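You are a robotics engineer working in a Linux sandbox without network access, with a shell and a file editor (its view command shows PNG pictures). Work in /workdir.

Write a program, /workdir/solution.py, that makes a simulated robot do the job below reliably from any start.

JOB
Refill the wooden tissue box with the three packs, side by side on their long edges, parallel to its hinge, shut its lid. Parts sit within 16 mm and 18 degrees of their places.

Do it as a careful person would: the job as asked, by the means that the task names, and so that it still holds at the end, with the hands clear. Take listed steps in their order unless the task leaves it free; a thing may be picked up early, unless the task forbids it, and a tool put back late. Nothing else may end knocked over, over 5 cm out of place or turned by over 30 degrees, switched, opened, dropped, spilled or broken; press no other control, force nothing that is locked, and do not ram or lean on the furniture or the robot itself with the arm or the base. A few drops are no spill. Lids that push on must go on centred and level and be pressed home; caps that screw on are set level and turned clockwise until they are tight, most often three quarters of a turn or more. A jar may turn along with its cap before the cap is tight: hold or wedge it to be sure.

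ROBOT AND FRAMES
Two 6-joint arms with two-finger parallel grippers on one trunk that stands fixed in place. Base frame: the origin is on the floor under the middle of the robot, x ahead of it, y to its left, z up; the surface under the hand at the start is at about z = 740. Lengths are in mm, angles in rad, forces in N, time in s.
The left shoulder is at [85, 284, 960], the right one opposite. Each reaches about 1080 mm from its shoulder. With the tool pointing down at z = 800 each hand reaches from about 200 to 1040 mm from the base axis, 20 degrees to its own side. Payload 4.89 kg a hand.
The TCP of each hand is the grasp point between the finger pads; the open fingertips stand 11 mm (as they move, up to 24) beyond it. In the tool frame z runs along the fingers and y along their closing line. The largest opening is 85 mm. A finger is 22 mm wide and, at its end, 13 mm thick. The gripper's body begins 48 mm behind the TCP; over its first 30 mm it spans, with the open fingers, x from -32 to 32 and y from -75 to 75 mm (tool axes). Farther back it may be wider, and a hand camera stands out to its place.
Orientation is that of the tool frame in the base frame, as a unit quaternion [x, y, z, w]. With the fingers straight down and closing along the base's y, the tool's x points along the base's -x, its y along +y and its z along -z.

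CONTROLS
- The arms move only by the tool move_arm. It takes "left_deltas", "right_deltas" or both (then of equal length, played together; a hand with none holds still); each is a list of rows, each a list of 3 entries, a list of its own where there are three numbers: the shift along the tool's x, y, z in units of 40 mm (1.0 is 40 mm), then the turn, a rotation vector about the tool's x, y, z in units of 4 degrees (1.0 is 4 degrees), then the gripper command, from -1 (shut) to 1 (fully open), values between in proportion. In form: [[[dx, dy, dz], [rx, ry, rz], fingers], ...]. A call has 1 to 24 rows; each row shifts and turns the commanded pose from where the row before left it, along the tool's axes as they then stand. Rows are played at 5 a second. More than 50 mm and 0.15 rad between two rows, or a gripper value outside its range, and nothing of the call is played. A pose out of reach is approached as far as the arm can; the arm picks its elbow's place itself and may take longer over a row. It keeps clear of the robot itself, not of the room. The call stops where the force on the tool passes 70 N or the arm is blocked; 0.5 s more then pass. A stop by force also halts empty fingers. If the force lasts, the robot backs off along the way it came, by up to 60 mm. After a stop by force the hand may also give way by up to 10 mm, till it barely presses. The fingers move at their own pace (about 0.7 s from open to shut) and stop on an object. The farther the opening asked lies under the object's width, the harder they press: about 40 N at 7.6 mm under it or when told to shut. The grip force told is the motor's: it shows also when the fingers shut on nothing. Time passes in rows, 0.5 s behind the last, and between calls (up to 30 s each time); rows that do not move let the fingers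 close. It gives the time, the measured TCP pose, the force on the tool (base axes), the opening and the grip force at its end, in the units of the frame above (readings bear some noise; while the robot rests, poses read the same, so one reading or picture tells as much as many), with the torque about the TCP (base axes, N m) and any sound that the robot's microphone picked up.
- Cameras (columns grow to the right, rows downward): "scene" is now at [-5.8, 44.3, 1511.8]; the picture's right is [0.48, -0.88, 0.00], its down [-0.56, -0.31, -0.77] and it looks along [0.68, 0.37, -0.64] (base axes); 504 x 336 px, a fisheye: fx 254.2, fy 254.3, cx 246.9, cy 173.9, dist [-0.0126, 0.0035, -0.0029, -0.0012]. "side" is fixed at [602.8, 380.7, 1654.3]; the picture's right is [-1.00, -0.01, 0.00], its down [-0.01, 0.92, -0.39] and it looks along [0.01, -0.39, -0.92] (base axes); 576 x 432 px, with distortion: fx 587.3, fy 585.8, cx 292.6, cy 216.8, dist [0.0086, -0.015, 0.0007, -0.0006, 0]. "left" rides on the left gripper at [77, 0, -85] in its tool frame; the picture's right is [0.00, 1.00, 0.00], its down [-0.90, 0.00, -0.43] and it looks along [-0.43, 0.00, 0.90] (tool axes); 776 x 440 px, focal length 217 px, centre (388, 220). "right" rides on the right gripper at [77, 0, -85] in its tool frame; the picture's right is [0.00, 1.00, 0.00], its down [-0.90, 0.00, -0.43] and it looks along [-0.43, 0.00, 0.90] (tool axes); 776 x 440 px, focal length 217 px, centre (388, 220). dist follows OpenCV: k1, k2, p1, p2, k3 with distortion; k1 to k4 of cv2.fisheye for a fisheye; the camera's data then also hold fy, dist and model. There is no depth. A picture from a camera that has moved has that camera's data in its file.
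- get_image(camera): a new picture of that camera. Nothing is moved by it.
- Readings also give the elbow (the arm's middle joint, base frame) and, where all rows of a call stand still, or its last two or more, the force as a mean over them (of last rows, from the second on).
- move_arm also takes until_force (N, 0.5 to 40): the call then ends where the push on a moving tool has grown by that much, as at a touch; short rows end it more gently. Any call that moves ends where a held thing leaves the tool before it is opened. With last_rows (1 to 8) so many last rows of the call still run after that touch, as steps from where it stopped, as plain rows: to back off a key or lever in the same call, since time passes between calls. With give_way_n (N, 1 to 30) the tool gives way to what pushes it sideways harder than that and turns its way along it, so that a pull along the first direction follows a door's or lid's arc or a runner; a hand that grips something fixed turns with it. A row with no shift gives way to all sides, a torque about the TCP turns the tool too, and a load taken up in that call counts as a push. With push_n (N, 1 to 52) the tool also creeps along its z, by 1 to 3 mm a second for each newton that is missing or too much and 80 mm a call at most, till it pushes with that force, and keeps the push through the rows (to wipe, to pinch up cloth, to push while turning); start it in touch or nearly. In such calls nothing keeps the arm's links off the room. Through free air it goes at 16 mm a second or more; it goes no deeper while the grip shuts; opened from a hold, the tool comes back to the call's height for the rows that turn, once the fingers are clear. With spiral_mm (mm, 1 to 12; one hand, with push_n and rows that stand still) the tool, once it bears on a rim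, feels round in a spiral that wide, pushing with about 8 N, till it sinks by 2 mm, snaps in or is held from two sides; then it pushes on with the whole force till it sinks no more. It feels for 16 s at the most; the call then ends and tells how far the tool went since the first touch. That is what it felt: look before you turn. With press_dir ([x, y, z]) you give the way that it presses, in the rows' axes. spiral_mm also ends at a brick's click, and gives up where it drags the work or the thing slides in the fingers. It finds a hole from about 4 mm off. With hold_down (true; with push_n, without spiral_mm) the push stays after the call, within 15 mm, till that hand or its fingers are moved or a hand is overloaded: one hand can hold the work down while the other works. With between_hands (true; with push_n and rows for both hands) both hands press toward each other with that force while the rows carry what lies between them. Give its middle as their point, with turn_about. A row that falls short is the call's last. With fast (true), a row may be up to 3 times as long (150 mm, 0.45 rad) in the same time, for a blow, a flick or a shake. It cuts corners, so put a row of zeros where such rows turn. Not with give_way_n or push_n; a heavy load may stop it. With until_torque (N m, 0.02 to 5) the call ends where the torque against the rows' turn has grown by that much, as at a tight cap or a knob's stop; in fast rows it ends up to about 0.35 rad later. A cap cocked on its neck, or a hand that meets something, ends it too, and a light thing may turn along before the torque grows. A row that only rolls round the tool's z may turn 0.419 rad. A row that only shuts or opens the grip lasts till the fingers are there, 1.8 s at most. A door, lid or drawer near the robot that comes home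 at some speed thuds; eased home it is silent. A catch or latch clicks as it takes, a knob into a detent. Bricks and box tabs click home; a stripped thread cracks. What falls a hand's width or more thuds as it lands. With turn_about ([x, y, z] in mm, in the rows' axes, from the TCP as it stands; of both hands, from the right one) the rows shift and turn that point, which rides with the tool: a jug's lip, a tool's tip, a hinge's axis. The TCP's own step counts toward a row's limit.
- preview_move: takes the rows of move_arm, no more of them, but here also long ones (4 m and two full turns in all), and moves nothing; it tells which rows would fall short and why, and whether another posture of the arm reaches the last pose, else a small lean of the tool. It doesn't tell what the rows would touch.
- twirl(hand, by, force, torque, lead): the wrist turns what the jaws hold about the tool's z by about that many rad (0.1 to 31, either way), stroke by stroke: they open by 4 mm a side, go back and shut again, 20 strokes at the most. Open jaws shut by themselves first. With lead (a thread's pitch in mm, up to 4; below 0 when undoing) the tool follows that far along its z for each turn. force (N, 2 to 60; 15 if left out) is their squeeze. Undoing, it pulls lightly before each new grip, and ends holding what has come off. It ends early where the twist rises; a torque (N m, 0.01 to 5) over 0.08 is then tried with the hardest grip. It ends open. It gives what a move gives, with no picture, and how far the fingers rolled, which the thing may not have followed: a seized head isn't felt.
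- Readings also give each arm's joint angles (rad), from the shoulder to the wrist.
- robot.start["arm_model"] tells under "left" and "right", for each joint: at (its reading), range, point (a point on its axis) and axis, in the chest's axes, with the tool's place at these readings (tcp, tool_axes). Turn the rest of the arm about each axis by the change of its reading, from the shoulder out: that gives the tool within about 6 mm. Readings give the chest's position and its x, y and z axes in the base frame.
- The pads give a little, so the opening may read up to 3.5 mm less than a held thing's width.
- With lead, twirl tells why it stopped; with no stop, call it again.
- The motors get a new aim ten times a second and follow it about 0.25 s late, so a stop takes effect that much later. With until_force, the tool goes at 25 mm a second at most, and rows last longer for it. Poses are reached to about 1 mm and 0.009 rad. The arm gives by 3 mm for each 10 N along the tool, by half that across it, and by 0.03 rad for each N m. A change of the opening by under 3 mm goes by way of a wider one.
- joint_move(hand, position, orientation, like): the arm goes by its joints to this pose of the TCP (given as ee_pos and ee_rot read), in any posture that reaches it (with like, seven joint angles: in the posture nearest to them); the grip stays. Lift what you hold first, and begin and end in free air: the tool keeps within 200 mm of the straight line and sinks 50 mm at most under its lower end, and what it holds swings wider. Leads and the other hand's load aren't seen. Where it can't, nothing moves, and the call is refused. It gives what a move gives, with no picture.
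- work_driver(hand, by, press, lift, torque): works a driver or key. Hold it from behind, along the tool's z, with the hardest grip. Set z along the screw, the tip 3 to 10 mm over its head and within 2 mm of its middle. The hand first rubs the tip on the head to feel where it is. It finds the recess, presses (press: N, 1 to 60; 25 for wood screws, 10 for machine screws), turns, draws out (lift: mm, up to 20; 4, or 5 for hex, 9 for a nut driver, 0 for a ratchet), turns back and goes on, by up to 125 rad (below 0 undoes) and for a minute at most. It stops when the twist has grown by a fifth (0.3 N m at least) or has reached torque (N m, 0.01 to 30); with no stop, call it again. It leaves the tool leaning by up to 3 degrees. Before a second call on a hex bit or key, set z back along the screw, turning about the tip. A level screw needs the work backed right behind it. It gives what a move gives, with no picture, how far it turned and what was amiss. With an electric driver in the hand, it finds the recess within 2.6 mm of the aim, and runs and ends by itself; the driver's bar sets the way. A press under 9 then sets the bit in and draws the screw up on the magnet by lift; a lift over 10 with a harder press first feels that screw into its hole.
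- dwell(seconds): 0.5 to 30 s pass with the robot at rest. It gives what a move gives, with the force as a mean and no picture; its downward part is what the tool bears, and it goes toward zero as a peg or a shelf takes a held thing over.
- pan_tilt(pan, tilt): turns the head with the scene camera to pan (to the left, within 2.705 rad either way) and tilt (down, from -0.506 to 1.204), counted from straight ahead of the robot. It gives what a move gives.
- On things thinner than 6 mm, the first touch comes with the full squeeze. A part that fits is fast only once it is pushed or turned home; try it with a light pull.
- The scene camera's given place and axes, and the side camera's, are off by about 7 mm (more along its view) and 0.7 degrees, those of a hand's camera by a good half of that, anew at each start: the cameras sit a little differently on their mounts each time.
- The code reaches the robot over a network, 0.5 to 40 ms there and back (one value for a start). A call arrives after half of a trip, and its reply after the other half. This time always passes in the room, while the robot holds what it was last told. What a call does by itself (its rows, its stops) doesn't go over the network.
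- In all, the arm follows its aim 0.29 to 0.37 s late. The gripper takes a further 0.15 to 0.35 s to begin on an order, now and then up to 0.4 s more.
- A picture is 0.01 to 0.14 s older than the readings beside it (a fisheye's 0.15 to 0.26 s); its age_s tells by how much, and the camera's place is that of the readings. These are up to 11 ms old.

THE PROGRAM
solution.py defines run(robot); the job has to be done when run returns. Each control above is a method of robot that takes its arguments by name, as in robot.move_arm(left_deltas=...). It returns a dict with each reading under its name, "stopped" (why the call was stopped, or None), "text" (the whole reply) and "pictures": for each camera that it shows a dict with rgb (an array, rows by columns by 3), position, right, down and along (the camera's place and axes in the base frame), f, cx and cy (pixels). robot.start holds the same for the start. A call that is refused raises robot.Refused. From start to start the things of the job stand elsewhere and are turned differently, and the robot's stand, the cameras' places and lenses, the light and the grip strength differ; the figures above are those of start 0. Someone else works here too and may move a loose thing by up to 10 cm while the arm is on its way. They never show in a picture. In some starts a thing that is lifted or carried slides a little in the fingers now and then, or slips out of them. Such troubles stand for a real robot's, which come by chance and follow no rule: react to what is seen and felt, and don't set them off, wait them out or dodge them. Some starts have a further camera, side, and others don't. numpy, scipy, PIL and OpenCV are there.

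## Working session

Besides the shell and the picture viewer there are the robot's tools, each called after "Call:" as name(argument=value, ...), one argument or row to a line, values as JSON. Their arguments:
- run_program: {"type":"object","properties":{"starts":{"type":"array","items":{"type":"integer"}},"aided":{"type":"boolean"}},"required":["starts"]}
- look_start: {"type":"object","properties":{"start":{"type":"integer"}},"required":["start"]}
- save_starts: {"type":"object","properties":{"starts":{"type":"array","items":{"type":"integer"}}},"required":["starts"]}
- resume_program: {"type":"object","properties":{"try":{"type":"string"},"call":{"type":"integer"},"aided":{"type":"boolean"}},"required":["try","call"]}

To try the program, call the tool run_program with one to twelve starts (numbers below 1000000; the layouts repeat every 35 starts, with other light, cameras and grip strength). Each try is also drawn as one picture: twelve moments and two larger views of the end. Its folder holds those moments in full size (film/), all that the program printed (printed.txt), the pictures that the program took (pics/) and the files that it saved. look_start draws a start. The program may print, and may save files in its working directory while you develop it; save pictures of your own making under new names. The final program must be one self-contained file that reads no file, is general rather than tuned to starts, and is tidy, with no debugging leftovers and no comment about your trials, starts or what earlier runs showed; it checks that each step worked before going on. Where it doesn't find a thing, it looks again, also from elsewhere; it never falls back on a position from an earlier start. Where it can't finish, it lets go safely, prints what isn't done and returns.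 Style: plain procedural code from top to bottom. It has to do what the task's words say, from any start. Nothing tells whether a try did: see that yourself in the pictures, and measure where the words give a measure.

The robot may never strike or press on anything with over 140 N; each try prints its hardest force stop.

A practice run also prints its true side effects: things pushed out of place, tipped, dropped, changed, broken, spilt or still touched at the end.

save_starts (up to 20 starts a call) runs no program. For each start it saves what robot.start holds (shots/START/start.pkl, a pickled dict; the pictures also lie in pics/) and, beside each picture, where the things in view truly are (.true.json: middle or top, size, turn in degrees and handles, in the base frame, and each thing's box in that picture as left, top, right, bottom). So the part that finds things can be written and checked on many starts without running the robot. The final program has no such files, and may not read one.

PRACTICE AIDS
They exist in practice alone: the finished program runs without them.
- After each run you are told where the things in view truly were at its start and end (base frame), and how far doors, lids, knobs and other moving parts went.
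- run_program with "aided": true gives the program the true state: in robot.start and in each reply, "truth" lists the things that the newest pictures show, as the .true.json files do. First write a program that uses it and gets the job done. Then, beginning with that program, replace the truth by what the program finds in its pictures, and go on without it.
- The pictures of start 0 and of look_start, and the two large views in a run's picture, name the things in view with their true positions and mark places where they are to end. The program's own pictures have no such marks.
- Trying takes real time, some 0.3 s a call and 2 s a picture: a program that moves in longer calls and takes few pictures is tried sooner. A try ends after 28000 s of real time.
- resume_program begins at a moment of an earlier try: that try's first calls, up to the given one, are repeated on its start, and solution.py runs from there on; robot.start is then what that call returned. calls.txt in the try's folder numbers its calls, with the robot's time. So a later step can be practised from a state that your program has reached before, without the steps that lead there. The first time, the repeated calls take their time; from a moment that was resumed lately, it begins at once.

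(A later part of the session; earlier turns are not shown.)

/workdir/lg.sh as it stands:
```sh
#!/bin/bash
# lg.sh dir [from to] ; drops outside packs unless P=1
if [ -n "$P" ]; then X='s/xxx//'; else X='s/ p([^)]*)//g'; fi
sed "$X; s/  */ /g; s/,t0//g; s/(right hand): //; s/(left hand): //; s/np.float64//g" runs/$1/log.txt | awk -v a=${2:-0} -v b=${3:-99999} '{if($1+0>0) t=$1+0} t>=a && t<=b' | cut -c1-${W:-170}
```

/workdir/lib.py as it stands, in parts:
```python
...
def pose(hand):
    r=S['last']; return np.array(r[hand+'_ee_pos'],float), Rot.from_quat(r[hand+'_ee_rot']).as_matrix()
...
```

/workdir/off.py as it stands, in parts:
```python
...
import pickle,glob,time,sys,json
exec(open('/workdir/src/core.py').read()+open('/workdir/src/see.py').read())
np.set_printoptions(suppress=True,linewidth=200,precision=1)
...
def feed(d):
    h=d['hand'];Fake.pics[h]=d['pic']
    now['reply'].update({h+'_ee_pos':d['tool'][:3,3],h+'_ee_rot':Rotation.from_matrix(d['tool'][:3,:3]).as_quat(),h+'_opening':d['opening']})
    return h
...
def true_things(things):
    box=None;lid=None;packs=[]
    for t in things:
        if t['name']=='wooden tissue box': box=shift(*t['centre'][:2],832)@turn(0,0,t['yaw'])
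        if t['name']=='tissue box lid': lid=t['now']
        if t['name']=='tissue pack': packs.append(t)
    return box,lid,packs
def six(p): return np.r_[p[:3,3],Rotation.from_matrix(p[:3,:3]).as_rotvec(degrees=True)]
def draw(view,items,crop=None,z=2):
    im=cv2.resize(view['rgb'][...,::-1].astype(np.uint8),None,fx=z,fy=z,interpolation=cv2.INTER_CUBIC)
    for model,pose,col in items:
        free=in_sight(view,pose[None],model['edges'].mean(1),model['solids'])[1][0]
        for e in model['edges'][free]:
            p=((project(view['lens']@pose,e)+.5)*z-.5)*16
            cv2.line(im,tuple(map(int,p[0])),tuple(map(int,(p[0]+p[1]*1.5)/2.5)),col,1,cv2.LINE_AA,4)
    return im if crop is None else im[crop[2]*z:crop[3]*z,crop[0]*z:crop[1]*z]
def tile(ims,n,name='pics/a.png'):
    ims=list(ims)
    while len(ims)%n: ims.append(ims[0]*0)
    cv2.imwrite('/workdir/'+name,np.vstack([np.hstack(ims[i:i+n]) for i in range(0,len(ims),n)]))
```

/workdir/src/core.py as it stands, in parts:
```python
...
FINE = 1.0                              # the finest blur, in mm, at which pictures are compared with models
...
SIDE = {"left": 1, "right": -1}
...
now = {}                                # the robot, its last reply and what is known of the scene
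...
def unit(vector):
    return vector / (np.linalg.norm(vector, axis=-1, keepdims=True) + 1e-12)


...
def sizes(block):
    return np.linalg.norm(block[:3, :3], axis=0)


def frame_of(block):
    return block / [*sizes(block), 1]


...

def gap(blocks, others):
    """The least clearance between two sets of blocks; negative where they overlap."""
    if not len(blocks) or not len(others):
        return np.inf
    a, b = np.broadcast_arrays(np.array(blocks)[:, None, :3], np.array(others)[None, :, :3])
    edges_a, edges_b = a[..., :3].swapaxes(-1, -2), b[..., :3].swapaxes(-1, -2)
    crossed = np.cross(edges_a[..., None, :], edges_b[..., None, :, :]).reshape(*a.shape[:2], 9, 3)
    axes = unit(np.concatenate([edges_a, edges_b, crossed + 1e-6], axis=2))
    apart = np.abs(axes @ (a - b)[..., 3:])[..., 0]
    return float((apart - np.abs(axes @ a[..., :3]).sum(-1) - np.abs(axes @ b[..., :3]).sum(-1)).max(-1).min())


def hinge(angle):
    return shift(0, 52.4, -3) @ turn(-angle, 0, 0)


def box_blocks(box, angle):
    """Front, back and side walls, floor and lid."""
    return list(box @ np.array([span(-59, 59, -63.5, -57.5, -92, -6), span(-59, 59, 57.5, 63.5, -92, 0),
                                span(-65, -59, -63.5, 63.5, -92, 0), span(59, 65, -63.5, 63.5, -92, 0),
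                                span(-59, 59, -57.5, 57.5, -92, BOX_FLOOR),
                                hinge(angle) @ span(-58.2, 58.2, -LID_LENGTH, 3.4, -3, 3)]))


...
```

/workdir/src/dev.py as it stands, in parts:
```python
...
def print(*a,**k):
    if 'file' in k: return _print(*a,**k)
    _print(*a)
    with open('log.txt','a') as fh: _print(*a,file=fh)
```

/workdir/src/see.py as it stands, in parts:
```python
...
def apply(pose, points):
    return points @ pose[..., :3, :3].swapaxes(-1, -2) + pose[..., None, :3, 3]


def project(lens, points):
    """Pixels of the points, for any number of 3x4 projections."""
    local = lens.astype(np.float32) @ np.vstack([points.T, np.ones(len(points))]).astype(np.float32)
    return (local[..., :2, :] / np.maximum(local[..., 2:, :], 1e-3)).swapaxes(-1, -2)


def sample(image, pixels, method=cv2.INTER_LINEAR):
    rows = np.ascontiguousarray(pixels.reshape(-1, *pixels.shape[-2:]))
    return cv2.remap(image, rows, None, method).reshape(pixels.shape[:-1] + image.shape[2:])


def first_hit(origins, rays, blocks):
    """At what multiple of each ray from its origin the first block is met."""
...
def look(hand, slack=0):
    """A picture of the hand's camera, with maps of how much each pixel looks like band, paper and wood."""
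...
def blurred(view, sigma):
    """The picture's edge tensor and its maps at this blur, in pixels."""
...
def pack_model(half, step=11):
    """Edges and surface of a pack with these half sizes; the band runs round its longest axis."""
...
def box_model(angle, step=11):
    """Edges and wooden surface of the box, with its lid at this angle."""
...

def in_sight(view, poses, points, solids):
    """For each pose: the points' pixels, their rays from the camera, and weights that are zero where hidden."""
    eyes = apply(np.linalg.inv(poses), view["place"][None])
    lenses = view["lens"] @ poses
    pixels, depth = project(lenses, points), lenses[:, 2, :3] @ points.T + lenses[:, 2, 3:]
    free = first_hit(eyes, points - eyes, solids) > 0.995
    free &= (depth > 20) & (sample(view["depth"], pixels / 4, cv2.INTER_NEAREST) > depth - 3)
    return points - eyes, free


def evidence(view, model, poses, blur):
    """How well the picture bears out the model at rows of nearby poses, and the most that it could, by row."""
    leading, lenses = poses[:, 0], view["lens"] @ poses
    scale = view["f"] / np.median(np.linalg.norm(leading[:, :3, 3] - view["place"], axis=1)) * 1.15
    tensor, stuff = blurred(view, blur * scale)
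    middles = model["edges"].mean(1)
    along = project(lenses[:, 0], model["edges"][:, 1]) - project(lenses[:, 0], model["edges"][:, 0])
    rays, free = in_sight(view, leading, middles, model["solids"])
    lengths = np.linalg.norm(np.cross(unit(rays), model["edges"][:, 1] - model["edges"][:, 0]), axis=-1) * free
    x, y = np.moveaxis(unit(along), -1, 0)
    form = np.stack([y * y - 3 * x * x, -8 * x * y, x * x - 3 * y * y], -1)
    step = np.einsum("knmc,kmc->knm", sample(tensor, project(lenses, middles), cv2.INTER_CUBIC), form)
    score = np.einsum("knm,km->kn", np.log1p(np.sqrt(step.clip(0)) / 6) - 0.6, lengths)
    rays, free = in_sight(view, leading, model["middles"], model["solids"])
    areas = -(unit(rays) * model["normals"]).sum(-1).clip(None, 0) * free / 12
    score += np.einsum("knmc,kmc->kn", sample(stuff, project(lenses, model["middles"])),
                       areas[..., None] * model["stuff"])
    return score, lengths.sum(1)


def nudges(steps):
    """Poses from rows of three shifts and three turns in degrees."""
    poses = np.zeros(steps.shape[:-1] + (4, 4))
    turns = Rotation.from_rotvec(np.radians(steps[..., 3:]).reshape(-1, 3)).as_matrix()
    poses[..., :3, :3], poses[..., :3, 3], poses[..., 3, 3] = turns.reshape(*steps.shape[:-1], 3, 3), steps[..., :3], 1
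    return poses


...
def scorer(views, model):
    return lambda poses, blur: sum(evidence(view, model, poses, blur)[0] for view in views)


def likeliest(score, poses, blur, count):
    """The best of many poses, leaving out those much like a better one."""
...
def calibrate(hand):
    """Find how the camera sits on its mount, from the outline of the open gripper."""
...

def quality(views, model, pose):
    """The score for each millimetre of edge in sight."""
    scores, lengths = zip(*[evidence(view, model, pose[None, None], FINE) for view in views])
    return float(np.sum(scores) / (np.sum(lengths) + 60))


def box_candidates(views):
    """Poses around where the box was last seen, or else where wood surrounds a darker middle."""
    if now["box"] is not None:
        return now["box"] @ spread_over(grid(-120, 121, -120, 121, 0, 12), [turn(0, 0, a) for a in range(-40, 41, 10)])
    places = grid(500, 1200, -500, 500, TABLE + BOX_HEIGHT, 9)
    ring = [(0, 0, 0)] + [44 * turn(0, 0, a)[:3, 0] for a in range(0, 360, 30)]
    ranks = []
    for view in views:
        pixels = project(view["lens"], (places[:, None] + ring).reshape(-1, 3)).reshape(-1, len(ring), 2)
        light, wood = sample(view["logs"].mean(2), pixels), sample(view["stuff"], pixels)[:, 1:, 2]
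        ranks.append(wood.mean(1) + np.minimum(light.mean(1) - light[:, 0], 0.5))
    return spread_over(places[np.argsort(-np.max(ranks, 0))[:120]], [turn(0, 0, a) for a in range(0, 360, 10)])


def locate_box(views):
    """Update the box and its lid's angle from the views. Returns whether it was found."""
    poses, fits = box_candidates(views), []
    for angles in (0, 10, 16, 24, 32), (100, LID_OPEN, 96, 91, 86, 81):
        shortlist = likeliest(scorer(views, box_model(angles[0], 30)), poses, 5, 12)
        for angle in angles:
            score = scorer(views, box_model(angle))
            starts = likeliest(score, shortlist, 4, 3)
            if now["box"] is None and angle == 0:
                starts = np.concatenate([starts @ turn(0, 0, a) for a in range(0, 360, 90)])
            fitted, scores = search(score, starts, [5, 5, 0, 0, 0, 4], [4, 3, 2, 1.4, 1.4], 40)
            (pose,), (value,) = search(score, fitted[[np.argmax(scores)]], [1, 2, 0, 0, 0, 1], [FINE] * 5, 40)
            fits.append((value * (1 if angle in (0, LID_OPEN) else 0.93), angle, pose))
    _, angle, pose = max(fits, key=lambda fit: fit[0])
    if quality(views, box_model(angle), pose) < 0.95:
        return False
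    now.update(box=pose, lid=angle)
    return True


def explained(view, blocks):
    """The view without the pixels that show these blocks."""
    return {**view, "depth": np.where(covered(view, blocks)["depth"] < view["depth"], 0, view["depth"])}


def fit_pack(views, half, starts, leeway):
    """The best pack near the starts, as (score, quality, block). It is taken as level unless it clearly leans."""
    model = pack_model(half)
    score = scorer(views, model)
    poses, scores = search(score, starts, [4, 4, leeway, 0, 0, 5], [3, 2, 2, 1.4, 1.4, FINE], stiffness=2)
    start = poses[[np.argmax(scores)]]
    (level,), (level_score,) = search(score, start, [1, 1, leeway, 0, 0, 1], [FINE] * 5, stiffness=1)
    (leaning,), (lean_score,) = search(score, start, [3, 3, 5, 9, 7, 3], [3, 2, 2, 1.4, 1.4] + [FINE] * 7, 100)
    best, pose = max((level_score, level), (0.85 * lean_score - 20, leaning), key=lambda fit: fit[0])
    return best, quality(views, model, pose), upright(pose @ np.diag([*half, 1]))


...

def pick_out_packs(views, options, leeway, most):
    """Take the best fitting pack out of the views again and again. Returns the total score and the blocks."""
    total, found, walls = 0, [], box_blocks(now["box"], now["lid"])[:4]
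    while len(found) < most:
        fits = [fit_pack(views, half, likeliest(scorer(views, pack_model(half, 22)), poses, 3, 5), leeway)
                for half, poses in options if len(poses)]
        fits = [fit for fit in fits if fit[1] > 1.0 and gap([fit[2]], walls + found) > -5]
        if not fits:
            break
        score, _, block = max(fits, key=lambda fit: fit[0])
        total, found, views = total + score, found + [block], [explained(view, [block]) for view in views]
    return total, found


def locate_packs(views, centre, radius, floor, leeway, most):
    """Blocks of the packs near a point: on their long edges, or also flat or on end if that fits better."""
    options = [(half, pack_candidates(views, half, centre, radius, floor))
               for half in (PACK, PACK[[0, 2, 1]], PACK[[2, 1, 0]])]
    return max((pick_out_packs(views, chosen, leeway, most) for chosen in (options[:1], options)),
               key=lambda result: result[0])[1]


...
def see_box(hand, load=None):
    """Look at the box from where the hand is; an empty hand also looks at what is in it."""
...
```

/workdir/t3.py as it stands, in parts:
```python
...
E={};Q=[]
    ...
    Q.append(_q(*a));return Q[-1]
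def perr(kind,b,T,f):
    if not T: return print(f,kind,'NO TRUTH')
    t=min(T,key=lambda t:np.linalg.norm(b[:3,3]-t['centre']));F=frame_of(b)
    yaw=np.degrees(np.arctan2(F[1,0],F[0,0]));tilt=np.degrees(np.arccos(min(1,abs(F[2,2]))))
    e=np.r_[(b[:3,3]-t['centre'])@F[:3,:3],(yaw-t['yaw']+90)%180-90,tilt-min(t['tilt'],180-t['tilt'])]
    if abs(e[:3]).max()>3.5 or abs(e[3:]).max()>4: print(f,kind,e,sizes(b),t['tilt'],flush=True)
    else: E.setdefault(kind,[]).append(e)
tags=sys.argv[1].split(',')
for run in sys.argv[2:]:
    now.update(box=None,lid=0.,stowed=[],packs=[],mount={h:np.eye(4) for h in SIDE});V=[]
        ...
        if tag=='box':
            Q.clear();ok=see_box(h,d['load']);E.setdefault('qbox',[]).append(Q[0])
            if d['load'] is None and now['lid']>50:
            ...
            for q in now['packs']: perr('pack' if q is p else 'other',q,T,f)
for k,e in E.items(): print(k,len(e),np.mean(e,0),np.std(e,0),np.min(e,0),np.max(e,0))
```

View /workdir/start0/pics/000_side.png

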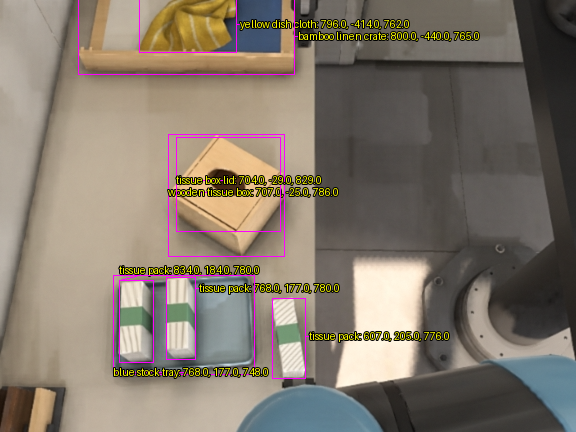

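```bash
cd /workdir && export OMP_NUM_THREADS=1 OPENBLAS_NUM_THREADS=1 && ls runs | tail -12; cat > t6.py <<'E'
exec(open('off.py').read())
ims=[]
for f in sys.argv[1:]:
    run=f.split('/')[0]
    now.update(box=None,lid=0.,stowed=[],packs=[],mount={h:np.eye(4) for h in SIDE})
    for c in sorted(glob.glob('runs/'+run+'/v*cal.pkl')): calibrate(feed(pickle.load(open(c,'rb'))))
    d=pickle.load(open(glob.glob('runs/'+f+'*.pkl')[0],'rb'));h=feed(d);box,lid,T=true_things(d['truth'])
    now.update(box=box,lid=lid)
    _f=fit_pack
    def fit_pack(*a):
        r=_f(*a);print('  ',np.round(r[:2],2),six(np.linalg.inv(now['box'])@frame_of(r[2])),sizes(r[2]));return r
    see_box(h);fit_pack=_f
    print([ (np.linalg.inv(box)@[*t['centre'],1])[:3] for t in T],[t['tilt'] for t in T])
    v=look(h);ims.append(draw(v,[(pack_model(sizes(p)),now['box']@frame_of(p),(0,0,255)) for p in now['stowed']],(238,538,60,360),2))
tile(ims,2)
E
python3 t6.py 016_start6/v027 016_start7/v021
```

```text
011_start0
012_start0
013_start0
014_start0
014_start4
015_start0
016_start1
016_start2
016_start3
016_start5
016_start6
016_start7
   [1252.3    2. ] [   2.   -33.9  -51.    -0.    -0.  -179.8] [53.  16.  36.5]
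   [838.1   1.8] [ -0.3   5.2 -51.    0.    0.  179.7] [53.  16.  36.5]
   [702.1   1.7] [   1.4  -40.6  -51.    -0.    -0.  -179.7] [53.  16.  36.5]
   [1252.3    2. ] [   2.   -33.9  -51.    -0.    -0.  -179.8] [53.  16.  36.5]
   [841.1   1.2] [  10.2  -10.7  -71.5   -0.    -0.  -179.5] [53.  36.5 16. ]
   [1050.9    1.6] [ -13.8  -40.8  -34.5   -0.    -0.  -179.9] [36.5 16.  53. ]
   [838.1   1.8] [ -0.3   5.2 -51.    0.    0.  179.7] [53.  16.  36.5]
   [720.9   1.7] [  8.6  35.8 -67.4   7.4 -13.  179.2] [53.  36.5 16. ]
   [875.8   1.8] [   5.9  -40.8  -34.5   -0.    -0.  -179.7] [36.5 16.  53. ]
   [702.1   1.7] [   1.4  -40.6  -51.    -0.    -0.  -179.7] [53.  16.  36.5]
   [567.7   1.7] [  -1.1  -20.1  -71.5   -0.    -0.  -179.6] [53.  36.5 16. ]
   [874.4   1.8] [   6.4  -40.8  -34.5   -0.    -0.  -179.8] [36.5 16.  53. ]
[array([ -0.4,   4.1, -51. ]), array([  0.6,  36.4, -51. ]), array([  0.6, -33.8, -51. ])] [0, 0, 0]
   [1139.7    2. ] [ -1.5 -35.3 -51.    0.    0.    0.1] [53.  16.  36.5]
   [795.7   1.8] [ -0.7   5.1 -51.    0.    0.    0.5] [53.  16.  36.5]
   [676.3   2. ] [ -9.9 -40.9 -51.    0.    0.    0. ] [53.  16.  36.5]
   [1139.7    2. ] [ -1.5 -35.3 -51.    0.    0.    0.1] [53.  16.  36.5]
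   [1108.6    1.8] [-10.  -13.2 -46.   -0.5   8.9   1.3] [53.  36.5 16. ]
   [1111.2    1.8] [  7.4 -41.4 -34.5   0.    0.   -0.1] [36.5 16.  53. ]
   [795.7   1.8] [ -0.7   5.1 -51.    0.    0.    0.5] [53.  16.  36.5]
   [694.6   1.4] [-16.3 -20.  -71.5   0.    0.    0.5] [53.  36.5 16. ]
   [1009.9    1.9] [ -6.7 -41.3 -34.5   0.    0.    0.1] [36.5 16.  53. ]
   [676.3   2. ] [ -9.9 -40.9 -51.    0.    0.    0. ] [53.  16.  36.5]
   [579.9   2. ] [-11.6 -20.1 -71.5   0.    0.    0.1] [53.  36.5 16. ]
   [944.    1.9] [ -6.9 -41.2 -34.5   0.    0.    0.2] [36.5 16.  53. ]
[array([  0.7,   4.2, -51. ]), array([ -0.1,  35.8, -51. ]), array([ -0.5, -35. , -51. ])] [0, 0, 0]
```

View /workdir/pics/a.png

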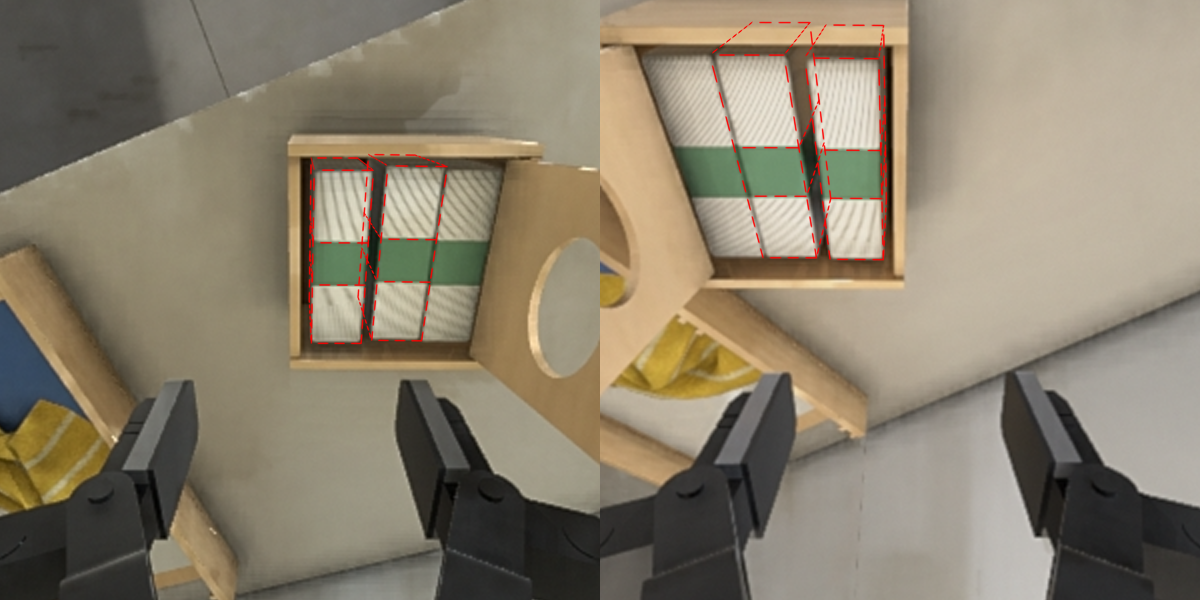

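```bash
cd /workdir && export OMP_NUM_THREADS=1 OPENBLAS_NUM_THREADS=1 && python3 - <<'E'
s=open('src/see.py').read()
old=s[s.index("def pick_out_packs"):s.index("def locate_packs")]
new='''def clear_of(poses, half, blocks):
    """Those of the poses in which a pack of these half sizes does not sink deep into one of the blocks."""
    for block in blocks:
        poses = poses[clearances(poses @ np.diag([*half, 1]), [block])[:, 0] > -12]
    return poses


def pick_out_packs(views, options, leeway, most):
    """Take the best fitting pack out of the views again and again. Returns the total score and the blocks."""
    total, found, walls = 0, [], box_blocks(now["box"], now["lid"])[:4]
    while len(found) < most:
        options = [(half, clear_of(poses, half, found[-1:] or walls)) for half, poses in options]
        fits = [fit_pack(views, half, likeliest(scorer(views, pack_model(half, 22)), poses, 3, 5), leeway)
                for half, poses in options if len(poses)]
        fits = [fit for fit in fits if fit[1] > 1.0 and gap([fit[2]], walls + found) > -5]
        if not fits:
            break
        score, _, block = max(fits, key=lambda fit: fit[0])
        total, found, views = total + score, found + [block], [explained(view, [block]) for view in views]
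    return total, found


'''
s=s.replace(old,new)
open('src/see.py','w').write(s)
s=open('src/core.py').read()
old=s[s.index("def gap("):s.index("def hinge")]
new='''def clearances(blocks, others):
    """The clearance of each block from each of the others; negative where they overlap."""
    a, b = np.broadcast_arrays(np.array(blocks)[:, None, :3], np.array(others)[None, :, :3])
    edges_a, edges_b = a[..., :3].swapaxes(-1, -2), b[..., :3].swapaxes(-1, -2)
    crossed = np.cross(edges_a[..., None, :], edges_b[..., None, :, :]).reshape(*a.shape[:2], 9, 3)
    axes = unit(np.concatenate([edges_a, edges_b, crossed + 1e-6], axis=2))
    apart = np.abs(axes @ (a - b)[..., 3:])[..., 0]
    return (apart - np.abs(axes @ a[..., :3]).sum(-1) - np.abs(axes @ b[..., :3]).sum(-1)).max(-1)


def gap(blocks, others):
    return float(clearances(blocks, others).min()) if len(blocks) and len(others) else np.inf


'''
s=s.replace(old,new)
open('src/core.py','w').write(s)
E
python3 t6.py 016_start6/v027 016_start7/v021 | cut -c1-100; time python3 t3.py box,survey runs/016_start{1,2,3,5,6,7} 2>&1 | tail -30
```

```text
   [1252.3    2. ] [   2.   -33.9  -51.    -0.    -0.  -179.8] [53.  16.  36.5]
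   [807.    1.7] [ -0.4   4.4 -51.    0.    0.  178. ] [53.  16.  36.5]
   [556.8   1.7] [  1.   36.1 -51.    0.    0.  178.2] [53.  16.  36.5]
   [1252.3    2. ] [   2.   -33.9  -51.    -0.    -0.  -179.8] [53.  16.  36.5]
   [1187.8    1.9] [   4.9  -12.9  -42.2    8.8   -3.2 -178.6] [53.  36.5 16. ]
   [1050.9    1.6] [ -13.8  -40.8  -34.5   -0.    -0.  -179.9] [36.5 16.  53. ]
   [807.    1.7] [ -0.4   4.4 -51.    0.    0.  178. ] [53.  16.  36.5]
   [664.2   1.4] [  9.4  31.3 -71.5   0.    0.  180. ] [53.  36.5 16. ]
   [299.7   0.9] [-19.4  -5.2 -34.5   0.    0.  172.6] [36.5 16.  53. ]
   [556.8   1.7] [  1.   36.1 -51.    0.    0.  178.2] [53.  16.  36.5]
   [175.1   0.8] [ -24.    23.2  -34.5   -0.    -0.  -179.2] [36.5 16.  53. ]
[array([ -0.4,   4.1, -51. ]), array([  0.6,  36.4, -51. ]), array([  0.6, -33.8, -51. ])] [0, 0, 0]
   [1139.7    2. ] [ -1.5 -35.3 -51.    0.    0.    0.1] [53.  16.  36.5]
   [796.8   1.8] [ -0.7   5.1 -51.    0.    0.    0.7] [53.  16.  36.5]
   [536.9   1.6] [ -1.1  37.1 -51.    0.    0.    0.9] [53.  16.  36.5]
   [1139.7    2. ] [ -1.5 -35.3 -51.    0.    0.    0.1] [53.  16.  36.5]
   [676.5   1.3] [-16.9  32.  -71.5   0.    0.    0.3] [53.  36.5 16. ]
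   [1111.2    1.8] [  7.4 -41.4 -34.5   0.    0.   -0.1] [36.5 16.  53. ]
   [796.8   1.8] [ -0.7   5.1 -51.    0.    0.    0.7] [53.  16.  36.5]
   [616.1   1.3] [-16.8  32.4 -71.5   0.    0.    0.7] [53.  36.5 16. ]
   [522.6   1.2] [  9.7   8.7 -35.4  20.   11.8   2.1] [36.5 16.  53. ]
   [536.9   1.6] [ -1.1  37.1 -51.    0.    0.    0.9] [53.  16.  36.5]
   [194.    0.9] [  7.   19.8 -34.5   0.    0.    0.1] [36.5 16.  53. ]
[array([  0.7,   4.2, -51. ]), array([ -0.1,  35.8, -51. ]), array([ -0.5, -35. , -51. ])] [0, 0, 0]
016_start5/v011_box count 1 2
016_start5/v011_box in [18.9 47.7 20.2  0.8  3.8] [36.5 16.  53. ] 0
016_start6/v013_box count 1 2
016_start6/v013_box in [20.3 47.2 16.5 -2.7  0. ] [36.5 16.  53. ] 0
survey 19 [ 0.3  0.   0.1 -0.1  0. ] [0.6 0.6 0.9 0.7 0.2] [-0.8 -1.3 -1.1 -1.3  0. ] [1.8 1.  2.4 0.9 0.9]
boxFalse 19 [-0.  -0.1 -0. ] [0.7 0.5 0.3] [-1.5 -1.1 -0.5] [1.1 0.6 0.7]
qbox 86 1.6279403732770181 0.15964792328772945 1.2843989826946443 1.999775709306042
boxTrue 74 [-0.  -0.4 -0.1] [0.8 0.7 0.3] [-1.4 -1.6 -0.9] [1.6 1.1 0.5]
in 28 [-0.1  0.   0.   0.1  0. ] [0.7 1.  0.  0.4 0. ] [-1.9 -2.   0.  -0.8  0. ] [1.3 1.9 0.  1.2 0. ]
real	3m0.492s
user	2m52.011s
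sys	0m9.427s
```

```bash
cd /workdir && export OMP_NUM_THREADS=1 OPENBLAS_NUM_THREADS=1 && python3 t6.py 016_start5/v011 016_start6/v013 | cut -c1-100
```

```text
   [1174.5    1.9] [   0.2    7.6  -51.    -0.    -0.  -179.4] [53.  16.  36.5]
   [1174.5    1.9] [   0.2    7.6  -51.    -0.    -0.  -179.4] [53.  16.  36.5]
   [313.1   0.5] [-18.1 -11.  -71.5   0.    0.   90.3] [53.  36.5 16. ]
   [536.7   1.7] [ -21.8    3.2  -10.4    4.7   27.4 -177.7] [36.5 16.  53. ]
   [275.9   0.7] [ -18.3   -3.8  -34.5   -0.    -0.  -179. ] [36.5 16.  53. ]
[array([ -0.4,   6.4, -51. ]), array([-297.5,  213.2,  -52. ]), array([-64.3, 197.6, -56. ])] [0, 0,
   [1157.4    1.8] [   0.6    5.7  -51.    -0.    -0.  -179.9] [53.  16.  36.5]
   [178.5   0.7] [ -13.6    1.9  -51.    -0.    -0.  -174.8] [53.  16.  36.5]
   [1157.4    1.8] [   0.6    5.7  -51.    -0.    -0.  -179.9] [53.  16.  36.5]
   [254.9   0.7] [  10.    28.2  -78.3   -8.7  -23.1 -177.5] [53.  36.5 16. ]
   [521.7   1.1] [ -20.9   -2.7  -24.4   -2.2   12.5 -179.1] [36.5 16.  53. ]
   [178.5   0.7] [ -13.6    1.9  -51.    -0.    -0.  -174.8] [53.  16.  36.5]
   [541.2   1.2] [-22.8 -41.1 -34.5   0.    0.  176.8] [36.5 16.  53. ]
   [142.6   0.8] [-14.4 -17.  -51.    0.    0.  179.8] [53.  16.  36.5]
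   [53.9  0.8] [ -23.1  -15.6  -40.3  -10.7   24.8 -176.1] [36.5 16.  53. ]
[array([-101.2,  243. ,  -52. ]), array([  0.2,   5.4, -51. ]), array([173.3, 234.4, -56. ])] [0, 0,
```

View /workdir/pics/a.png

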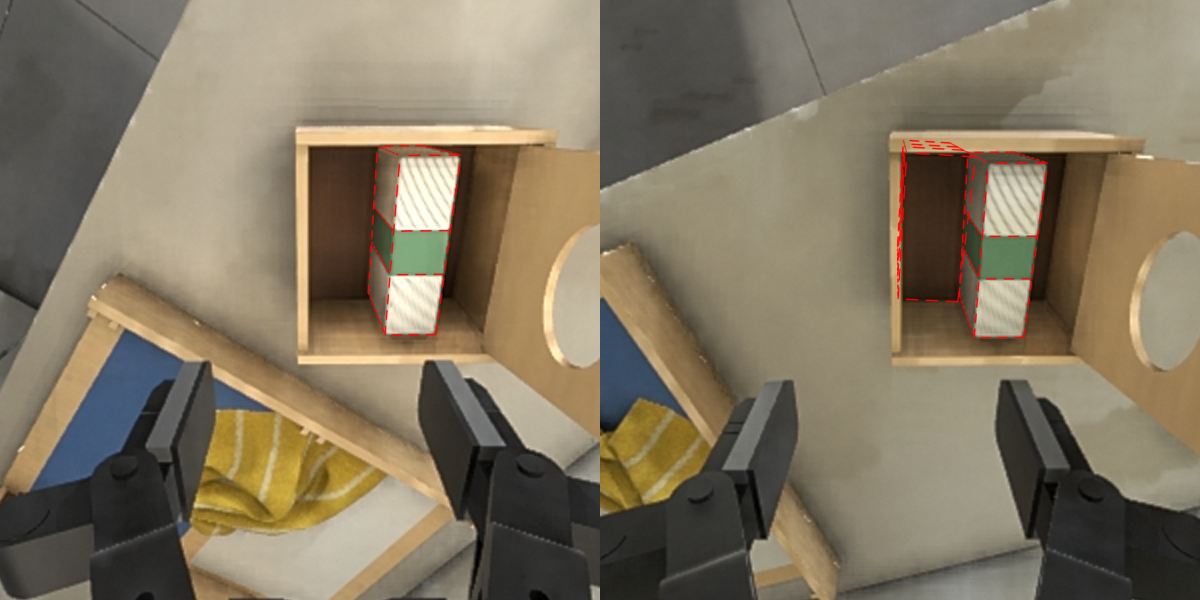

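```bash
cd /workdir && export OMP_NUM_THREADS=1 OPENBLAS_NUM_THREADS=1 && python3 - <<'E'
s=open('src/see.py').read()
old=s[s.index("def in_sight"):s.index("def nudges")]
new='''def in_sight(view, poses, points, solids):
    """For each pose: the points' rays from the camera, and which of them are not hidden."""
    eyes = apply(np.linalg.inv(poses), view["place"][None])
    lenses = view["lens"] @ poses
    pixels, depth = project(lenses, points), lenses[:, 2, :3] @ points.T + lenses[:, 2, 3:]
    free = first_hit(eyes, points - eyes, solids) > 0.995
    free &= (depth > 20) & (sample(view["depth"], pixels / 4, cv2.INTER_NEAREST) > depth - 3)
    return points - eyes, free


def evidence(view, model, poses, blur):
    """For rows of nearby poses: scores of the model's edges and surface, and how much of each is in sight."""
    leading, lenses = poses[:, 0], view["lens"] @ poses
    scale = view["f"] / np.median(np.linalg.norm(leading[:, :3, 3] - view["place"], axis=1)) * 1.15
    tensor, stuff = blurred(view, blur * scale)
    middles = model["edges"].mean(1)
    along = project(lenses[:, 0], model["edges"][:, 1]) - project(lenses[:, 0], model["edges"][:, 0])
    rays, free = in_sight(view, leading, middles, model["solids"])
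    lengths = np.linalg.norm(np.cross(unit(rays), model["edges"][:, 1] - model["edges"][:, 0]), axis=-1) * free
    x, y = np.moveaxis(unit(along), -1, 0)
    form = np.stack([y * y - 3 * x * x, -8 * x * y, x * x - 3 * y * y], -1)
    step = np.einsum("knmc,kmc->knm", sample(tensor, project(lenses, middles), cv2.INTER_CUBIC), form)
    edges = np.einsum("knm,km->kn", np.log1p(np.sqrt(step.clip(0)) / 6) - 0.6, lengths)
    rays, free = in_sight(view, leading, model["middles"], model["solids"])
    areas = -(unit(rays) * model["normals"]).sum(-1).clip(None, 0) * free / 12
    surface = np.einsum("knmc,kmc->kn", sample(stuff, project(lenses, model["middles"])),
                        areas[..., None] * model["stuff"])
    return edges, surface, lengths.sum(1), areas.sum(1)


'''
s=s.replace(old,new)
s=s.replace("sum(evidence(view, model, poses, blur)[0] for view in views)","sum(sum(evidence(view, model, poses, blur)[:2]) for view in views)")
old=s[s.index("def quality"):s.index("def box_candidates")]
new='''def quality(views, model, pose):
    """The score for each millimetre of edge in sight, and how much the surface looks as it should."""
    edges, surface, length, area = np.sum([[part.item() for part in evidence(view, model, pose[None, None], FINE)]
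                                           for view in views], 0)
    return (edges + surface) / (length + 60), (surface - 15) / (area + 15)


'''
s=s.replace(old,new)
s=s.replace("if quality(views, box_model(angle), pose) < 0.95:","if quality(views, box_model(angle), pose)[0] < 0.95:")
s=s.replace('''as (score, quality, block)''','''as (score, both qualities, block)''')
s=s.replace("fits = [fit for fit in fits if fit[1] > 1.0 and gap([fit[2]], walls + found) > -5]","fits = [fit for fit in fits if fit[1][0] > 1.0 and fit[1][1] > -0.3 and gap([fit[2]], walls + found) > -5]")
open('src/see.py','w').write(s)
s=open('t6.py').read().replace("np.round(r[:2],2)","round(r[0]),'%.2f %.2f'%r[1]");open('t6.py','w').write(s)
s=open('t3.py').read().replace("E.setdefault('qbox',[]).append(Q[0])","E.setdefault('qbox',[]).append(Q[0])").replace("np.mean(e,0),np.std(e,0),np.min(e,0),np.max(e,0))","*[np.round(g(e,0),2).tolist() for g in (np.mean,np.std,np.min,np.max)])")
s=s.replace("def perr(kind,b,T,f):","_fp=fit_pack;FQ={}\ndef fit_pack(*a):\n    r=_fp(*a);FQ[round(float(r[2][0,3]),0)]=r[1];return r\ndef perr(kind,b,T,f):").replace("    else: E.setdefault(kind,[]).append(e)","    else:\n        E.setdefault(kind,[]).append(e)\n        if round(float(b[0,3]),0) in FQ: E.setdefault('q'+kind,[]).append(FQ[round(float(b[0,3]),0)])")
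open('t3.py','w').write(s)
E
python3 t6.py 016_start5/v011 016_start6/v013 | cut -c1-100;  (python3 t3.py box,survey,pack runs/016_start{1,2,3} > /tmp/a.txt 2>&1 &  python3 t3.py box,survey,pack runs/016_start{5,6,7} 2>&1 | tail -30; wait); cat /tmp/a.txt
```

```text
   1175 1.85 0.18 [   0.2    7.6  -51.    -0.    -0.  -179.4] [53.  16.  36.5]
   1175 1.85 0.18 [   0.2    7.6  -51.    -0.    -0.  -179.4] [53.  16.  36.5]
   313 0.48 -0.60 [-18.1 -11.  -71.5   0.    0.   90.3] [53.  36.5 16. ]
   537 1.74 -0.05 [ -21.8    3.2  -10.4    4.7   27.4 -177.7] [36.5 16.  53. ]
   276 0.68 -0.99 [ -18.3   -3.8  -34.5   -0.    -0.  -179. ] [36.5 16.  53. ]
[array([ -0.4,   6.4, -51. ]), array([-297.5,  213.2,  -52. ]), array([-64.3, 197.6, -56. ])] [0, 0,
   1157 1.83 0.31 [   0.6    5.7  -51.    -0.    -0.  -179.9] [53.  16.  36.5]
   178 0.72 -0.70 [ -13.6    1.9  -51.    -0.    -0.  -174.8] [53.  16.  36.5]
   1157 1.83 0.31 [   0.6    5.7  -51.    -0.    -0.  -179.9] [53.  16.  36.5]
   255 0.65 0.01 [  10.    28.2  -78.3   -8.7  -23.1 -177.5] [53.  36.5 16. ]
   522 1.07 -0.04 [ -20.9   -2.7  -24.4   -2.2   12.5 -179.1] [36.5 16.  53. ]
   178 0.72 -0.70 [ -13.6    1.9  -51.    -0.    -0.  -174.8] [53.  16.  36.5]
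   541 1.18 -1.00 [-22.8 -41.1 -34.5   0.    0.  176.8] [36.5 16.  53. ]
[array([-101.2,  243. ,  -52. ]), array([  0.2,   5.4, -51. ]), array([173.3, 234.4, -56. ])] [0, 0,
survey 10 [0.44, 0.01, -0.01, -0.0, 0.0] [0.63, 0.7, 0.83, 0.71, 0.0] [-0.41, -1.28, -1.11, -1.33, 0.0] [1.78, 1.02, 1.2, 0.86, 0.0]
qsurvey 10 [1.4, 0.26] [0.28, 0.15] [0.79, -0.17] [1.63, 0.34]
boxFalse 10 [-0.17, -0.18, -0.04] [0.67, 0.47, 0.3] [-1.5, -1.05, -0.52] [1.13, 0.45, 0.33]
qbox 44 [1.56, 0.76] [0.15, 0.06] [1.28, 0.59] [1.93, 0.9]
boxTrue 38 [-0.05, -0.57, -0.02] [0.75, 0.62, 0.35] [-1.45, -1.59, -0.91] [1.59, 0.76, 0.52]
pack 13 [0.29, -0.15, -0.58, 0.04, 0.0] [0.54, 0.21, 0.64, 0.39, 0.0] [-0.61, -0.55, -1.88, -0.75, 0.0] [1.19, 0.15, 0.59, 0.82, 0.0]
qpack 13 [1.69, 0.31] [0.06, 0.03] [1.59, 0.22] [1.82, 0.35]
other 2 [0.17, 0.29, -1.22, -0.66, 0.0] [0.28, 0.49, 0.87, 0.09, 0.0] [-0.11, -0.2, -2.09, -0.74, 0.0] [0.45, 0.77, -0.34, -0.57, 0.0]
qother 2 [1.62, 0.22] [0.43, 0.15] [1.19, 0.07] [2.06, 0.36]
in 15 [0.18, 0.42, 0.0, 0.16, 0.0] [0.67, 0.91, 0.0, 0.35, 0.0] [-1.0, -1.56, 0.0, -0.77, 0.0] [1.35, 1.92, 0.0, 0.78, 0.0]
qin 15 [1.7, 0.24] [0.32, 0.11] [0.7, -0.11] [2.19, 0.33]
016_start2/v012_pack other [16.   9.8 50.4 -4.2 40.5] [36.5 16.  53. ] 0
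survey 9 [0.16, 0.07, 0.14, -0.14, 0.1] [0.44, 0.42, 1.02, 0.62, 0.3] [-0.83, -0.75, -0.98, -1.11, 0.0] [0.7, 0.46, 2.44, 0.91, 0.94]
qsurvey 9 [1.36, 0.2] [0.43, 0.21] [0.45, -0.24] [1.75, 0.35]
boxFalse 9 [0.17, 0.04, 0.04] [0.62, 0.45, 0.31] [-0.85, -0.68, -0.27] [1.02, 0.59, 0.68]
qbox 42 [1.7, 0.79] [0.14, 0.12] [1.3, 0.32] [2.0, 0.88]
boxTrue 36 [-0.01, -0.15, -0.08] [0.81, 0.66, 0.18] [-1.34, -1.48, -0.49] [1.14, 1.06, 0.23]
other 5 [-0.56, -0.94, -1.13, 0.26, 0.0] [0.97, 0.6, 0.61, 0.46, 0.0] [-2.29, -1.54, -2.0, -0.3, 0.0] [0.49, 0.19, -0.11, 1.02, 0.0]
qother 5 [1.46, 0.27] [0.03, 0.03] [1.43, 0.23] [1.51, 0.33]
pack 12 [-0.14, -0.06, -0.48, -0.07, 0.0] [0.64, 0.29, 0.65, 0.3, 0.0] [-1.76, -0.45, -1.51, -0.53, 0.0] [0.65, 0.63, 0.79, 0.49, 0.0]
qpack 12 [1.72, 0.32] [0.14, 0.03] [1.53, 0.25] [1.92, 0.35]
in 13 [-0.46, -0.4, 0.0, 0.11, 0.0] [0.54, 0.81, 0.0, 0.38, 0.0] [-1.89, -2.05, 0.0, -0.27, 0.0] [0.37, 1.03, 0.0, 1.24, 0.0]
qin 13 [1.83, 0.28] [0.18, 0.04] [1.56, 0.2] [2.16, 0.34]
```

```bash
cd /workdir && ls runs/016_start6 | grep -v '^v0' ; cat runs/016_start6/printed.txt | tail -15; ./lg.sh 016_start6 | tail -75
```

```text
calls.txt
film
film.png
log.txt
pics
printed.txt
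solution.py
plan (np.float64(0.6080946859560181), 1, 'right', True)
   load [ 0.8 -0.3 51.9] was [ 1.3 -0.  42.3]
plan (np.float64(1.1340393862538138), 0, 'right', True)
plan (np.float64(3.5500323459740724), 0, 'right', True)
plan (np.float64(3.54585211773745), 0, 'right', True)
   load [10.1 -0.5 48.6] was [ 8.7  0.2 44. ]
 44.0 r pinch_lightly.set_fingers [ 670 -249 828] e0.0 o41.7/2.8 F0.6 box(684,-208,786,-20) lid -0.0 
 45.4 r pinch_lightly [ 670 -249 828] e0.0 o41.7/3.0 F0.2 box(684,-208,786,-20) lid -0.0 
 46.9 r raise_lid [ 670 -247 854] e1.2 o41.4/2.3 F1.7 box(682,-208,786,-19) lid 14.5 
 50.6 r raise_lid [ 677 -228 900] e1.0 o40.3/0.3 F1.7 box(682,-209,786,-20) lid 38.6 
 54.6 r raise_lid [ 692 -188 935] e1.2 o40.3/0.2 F1.1 box(683,-207,786,-20) lid 64.2 
 57.6 r raise_lid [ 688 -199 939] e0.7 o20.5/0.2 F0.7 box(683,-207,786,-20) lid 63.1 
 61.2 r raise_lid [ 714 -132 952] e1.6 o20.5/0.0 F0.9 box(683,-207,786,-20) lid 104.0 
 63.5 r let_go.set_fingers [ 714 -132 952] e0.0 o26.5/0.1 F0.6 box(683,-207,786,-20) lid 104.0 
 65.1 r raise_lid.let_go [ 713 -131 992] e1.2 o26.5/0.0 F1.8 box(683,-207,786,-20) lid 104.0 
 67.9 r inspect_box.travel [ 665 -264 975] e0.9 o60.2/0.0 F1.0 box(683,-207,786,-20) lid 104.0 
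plan ((0.6080946859560181), 1, 'right', True)
 72.0 r pick.travel [760 79 890] e2.3 o60.2/0.0 F1.0 box(683,-207,786,-20) lid 104.0 
 73.8 r pick [760 80 856] e1.0 o60.2/0.0 F0.9 box(683,-207,786,-20) lid 104.0 
 76.2 r pick [762 79 822] e1.6 o60.2/0.1 F0.8 box(683,-207,786,-20) lid 104.0 
 78.8 r pick.set_fingers [762 79 823] e0.0 o31.9/23.2 F0.9 box(683,-207,786,-20) lid 104.0 
 80.9 r pick [763 79 920] e2.2 o31.9/23.5 F0.9 box(683,-207,786,-20) lid 104.0 
 84.8 r stow.travel [ 675 -225 933] e3.5 o31.9/24.0 F1.4 box(683,-207,786,-20) lid 104.0 in(-2,-20,881,0,t1) 
 load [ 0.8 -0.3 51.9] was [ 1.3 -0. 42.3]
 86.2 r stow [ 678 -225 927] e1.2 o31.9/23.9 F0.4 box(683,-207,786,-20) lid 104.0 in(0,-18,876,0,t1) 
 88.8 r stow [ 679 -223 890] e1.8 o31.9/24.2 F0.5 box(683,-207,786,-20) lid 104.0 in(1,-17,839,0,t1) 
 90.6 r stow [ 680 -219 860] e0.5 o31.9/23.8 F1.2 box(683,-207,786,-20) lid 104.0 in(0,-1,809,0,t13) 
 92.9 r stow [ 680 -219 835] e2.2 o31.9/24.1 F0.9 box(683,-207,786,-20) lid 104.0 in(1,-2,785,0,t12) STOP row 9 the force on the tool changed by as muc 
 95.1 r let_go.set_fingers [ 680 -219 835] e0.0 o42.2/0.0 F1.1 box(683,-207,786,-20) lid 104.0 in(0,-0,783,0,t7) 
 97.2 r stow.let_go [ 679 -218 904] e1.6 o42.2/0.0 F0.7 box(683,-207,786,-20) lid 104.0 in(0,5,781,0) 
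 99.2 r inspect_box.travel [ 664 -264 976] e2.1 o60.1/0.1 F0.6 box(683,-207,786,-20) lid 104.0 in(0,5,781,0) 
plan ((1.1340393862538138), 0, 'right', True)
 104.3 r pick.travel [670 58 887] e2.3 o60.1/0.0 F0.7 box(683,-207,786,-20) lid 104.0 in(0,5,781,0) 
 106.0 r pick [671 55 856] e1.3 o60.1/0.1 F1.2 box(683,-207,786,-20) lid 104.0 in(0,5,781,0) 
 108.5 r pick [671 56 825] e1.7 o60.1/0.1 F0.3 box(683,-207,786,-20) lid 104.0 in(0,5,781,0) 
 110.7 r pick.set_fingers [671 56 825] e0.0 o32.3/23.8 F0.3 box(683,-207,786,-20) lid 104.0 in(0,5,781,0) 
 112.7 r pick [671 56 917] e1.5 o31.9/23.7 F0.5 box(683,-207,786,-20) lid 104.0 in(0,5,781,0) 
 118.3 r stow.travel [ 671 -238 935] e1.5 o31.9/23.8 F0.6 box(683,-207,786,-20) lid 104.0 in(1,-34,890,-1) in(0,5,781,0) 
 119.9 r stow [ 670 -238 922] e0.8 o31.9/23.2 F0.5 box(683,-207,786,-20) lid 104.0 in(-2,-34,877,-1) in(0,5,781,0) 
 123.9 r stow [ 671 -238 850] e0.7 o31.9/23.7 F1.1 box(683,-207,786,-20) lid 104.0 in(-1,-33,805,-1) in(0,5,781,0) 
 127.0 r stow [ 679 -215 839] e0.5 o31.9/23.4 F0.9 box(683,-207,786,-20) lid 104.0 in(-1,-1,794,0,t9) in(1,35,781,0) 
 129.3 r let_go.set_fingers [ 679 -215 839] e0.0 o42.1/0.1 F1.2 box(683,-207,786,-20) lid 104.0 in(-0,4,781,-1) in(1,36,781,-1) 
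 131.3 r stow.let_go [ 679 -217 909] e2.1 o42.1/0.1 F0.6 box(683,-207,786,-20) lid 104.0 in(-0,4,781,-1) in(1,36,781,-1) 
 133.4 r inspect_box.travel [ 661 -260 975] e3.2 o59.9/0.1 F1.1 box(683,-207,786,-20) lid 104.0 in(-0,4,781,-1) in(1,36,781,-1) 
plan ((3.5500323459740724), 0, 'right', True)
 137.7 r pick.travel [916 -58 884] e1.2 o59.9/0.1 F1.4 box(683,-207,786,-20) lid 104.0 in(-0,4,781,-1) in(1,36,781,-1) 
 139.4 r pick [922 -53 853] e1.8 o59.9/0.1 F1.3 box(683,-207,786,-20) lid 104.0 in(-0,4,781,-1) in(1,36,781,-1) 
 141.9 r pick [924 -47 820] e0.8 o59.9/0.1 F0.7 box(683,-207,786,-20) lid 104.0 in(-0,4,781,-1) in(1,36,781,-1) 
 144.3 r pick.set_fingers [924 -47 821] e0.0 o31.9/23.5 F0.7 box(683,-207,786,-20) lid 104.0 in(-0,4,781,-1) in(1,36,781,-1) 
 146.3 r pick [925 -47 917] e1.0 o31.9/23.6 F1.2 box(683,-207,786,-20) lid 104.0 in(-0,4,781,-1) in(1,36,781,-1) 
 148.5 r stow.travel [ 888 -78 1036] e290.5 o25.8/0.1 F0.6 box(683,-207,786,-20) lid 104.0 in(-0,4,781,-1) in(1,36,781,-1) STOP row 8 the held thing left the tool; the co
 150.9 r let_go.set_fingers [ 888 -76 1036] e0.0 o60.3/0.1 F1.0 box(683,-207,786,-20) lid 104.0 in(-0,4,781,-1) in(1,36,781,-1) 
 152.9 r refill.let_go [ 888 -76 1096] e0.6 o60.3/0.1 F0.4 box(683,-207,786,-20) lid 104.0 in(-0,4,781,-1) in(1,36,781,-1) 
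 154.2 l survey [ 520 521 1030] e0.0 o85.4/0.1 F1.0 box(683,-207,786,-20) lid 104.0 in(-0,4,781,-1) in(1,36,781,-1) 
 156.0 r survey [ 888 -76 1096] e0.0 o85.2/0.0 F1.0 box(683,-207,786,-20) lid 104.0 in(-0,4,781,-1) in(1,36,781,-1) 
 159.5 l survey.travel [ 779 230 1030] e1.3 o85.4/0.0 F0.9 box(683,-207,786,-20) lid 104.0 in(-0,4,781,-1) in(1,36,781,-1) 
 162.9 r survey.travel [ 779 -150 1032] e2.4 o85.2/0.1 F0.6 box(683,-207,786,-20) lid 104.0 in(-0,4,781,-1) in(1,36,781,-1) 
plan ((3.54585211773745), 0, 'right', True)
 166.7 l park.travel [ 520 519 1029] e1.9 o85.4/0.0 F0.7 box(683,-207,786,-20) lid 104.0 in(-0,4,781,-1) in(1,36,781,-1) 
 171.4 r pick.travel [920 -51 883] e2.2 o60.6/0.1 F0.4 box(683,-207,786,-20) lid 104.0 in(-0,4,781,-1) in(1,36,781,-1) 
 173.1 r pick [924 -48 852] e1.4 o60.6/0.0 F1.0 box(683,-207,786,-20) lid 104.0 in(-0,4,781,-1) in(1,36,781,-1) 
 175.5 r pick [930 -42 822] e1.4 o60.6/0.1 F1.0 box(683,-207,786,-20) lid 104.0 in(-0,4,781,-1) in(1,36,781,-1) 
 177.9 r pick.set_fingers [930 -42 822] e0.0 o31.9/23.6 F0.2 box(683,-207,786,-20) lid 104.0 in(-0,4,781,-1) in(1,36,781,-1) 
 180.0 r pick [930 -43 915] e1.5 o31.9/23.5 F1.1 box(683,-207,786,-20) lid 104.0 in(-0,4,781,-1) in(1,36,781,-1) 
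 184.9 r stow.travel [ 669 -240 934] e1.5 o31.9/23.5 F1.1 box(683,-207,786,-20) lid 104.0 in(-0,4,781,-1) in(1,36,781,-1) in(-2,-36,884,0,t1) 
 load [10.1 -0.5 48.6] was [ 8.7 0.2 44. ]
 186.3 r stow [ 671 -239 926] e0.9 o31.9/24.2 F0.8 box(683,-207,786,-20) lid 104.0 in(-0,4,781,-1) in(1,36,781,-1) in(-0,-34,876,0,t1) 
 190.4 r stow [ 672 -239 853] e1.6 o31.9/22.9 F0.3 box(683,-207,786,-20) lid 104.0 in(-0,4,781,-1) in(1,36,781,-1) in(1,-34,804,0) 
 192.6 r let_go.set_fingers [ 672 -239 853] e0.0 o41.8/0.0 F1.4 box(683,-207,786,-20) lid 104.0 in(-0,4,781,-1) in(1,36,781,-1) in(1,-34,781,0) 
 194.6 r stow.let_go [ 672 -240 923] e1.0 o41.8/0.1 F1.2 box(683,-207,786,-20) lid 104.0 in(-0,4,781,-1) in(1,36,781,-1) in(1,-34,781,0) 
 196.9 r inspect_box.travel [ 663 -261 975] e1.0 o60.1/0.1 F0.6 box(683,-207,786,-20) lid 104.0 in(-0,4,781,-1) in(1,36,781,-1) in(1,-34,781,0) 
 199.2 r lower_lid.travel [ 710 -132 991] e1.0 o26.0/0.1 F1.5 box(683,-207,786,-20) lid 104.0 in(-0,4,781,-1) in(1,36,781,-1) in(1,-34,781,0) 
 201.9 r lower_lid [ 711 -131 949] e1.0 o26.0/0.2 F0.7 box(683,-207,786,-20) lid 104.0 in(-0,4,781,-1) in(1,36,781,-1) in(1,-34,781,0) 
 205.8 r lower_lid [ 684 -203 936] e1.0 o22.1/0.5 F0.9 box(683,-207,786,-20) lid 60.4 in(-0,4,781,-1) in(1,36,781,-1) in(1,-34,781,0) 
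 207.4 r lower_lid [ 690 -189 933] e1.3 o55.9/0.1 F1.0 box(683,-206,786,-20) lid 59.6 in(-0,4,781,-1) in(1,35,781,-1) in(2,-34,781,0) 
 214.1 r lower_lid [ 674 -232 843] e0.6 o55.9/0.4 F1.1 box(686,-198,786,-20) lid -0.0 in(-0,4,781,-1) in(1,35,781,-1) in(2,-34,781,0) 
 215.7 r lower_lid [ 672 -236 843] e0.8 o55.9/0.0 F0.4 box(686,-198,786,-20) lid -0.0 in(-0,4,781,-1) in(1,35,781,-1) in(2,-34,781,0) 
 217.6 r let_go.set_fingers [ 672 -236 843] e0.0 o55.9/0.0 F0.6 box(686,-198,786,-20) lid -0.0 in(-0,4,781,-1) in(1,35,781,-1) in(2,-34,781,0) 
 219.6 r lower_lid.let_go [ 673 -237 902] e1.0 o55.9/0.1 F0.9 box(686,-198,786,-20) lid -0.0 in(-0,4,781,-1) in(1,35,781,-1) in(2,-34,781,0) 
 221.4 r inspect_box.travel [ 663 -261 974] e1.2 o59.9/0.1 F0.5 box(686,-198,786,-20) lid -0.0 in(-0,4,781,-1) in(1,35,781,-1) in(2,-34,781,0) 
 224.7 r park.travel [ 519 -521 1031] e1.8 o85.5/0.0 F0.8 box(686,-198,786,-20) lid -0.0 in(-0,4,781,-1) in(1,35,781,-1) in(2,-34,781,0) 
```

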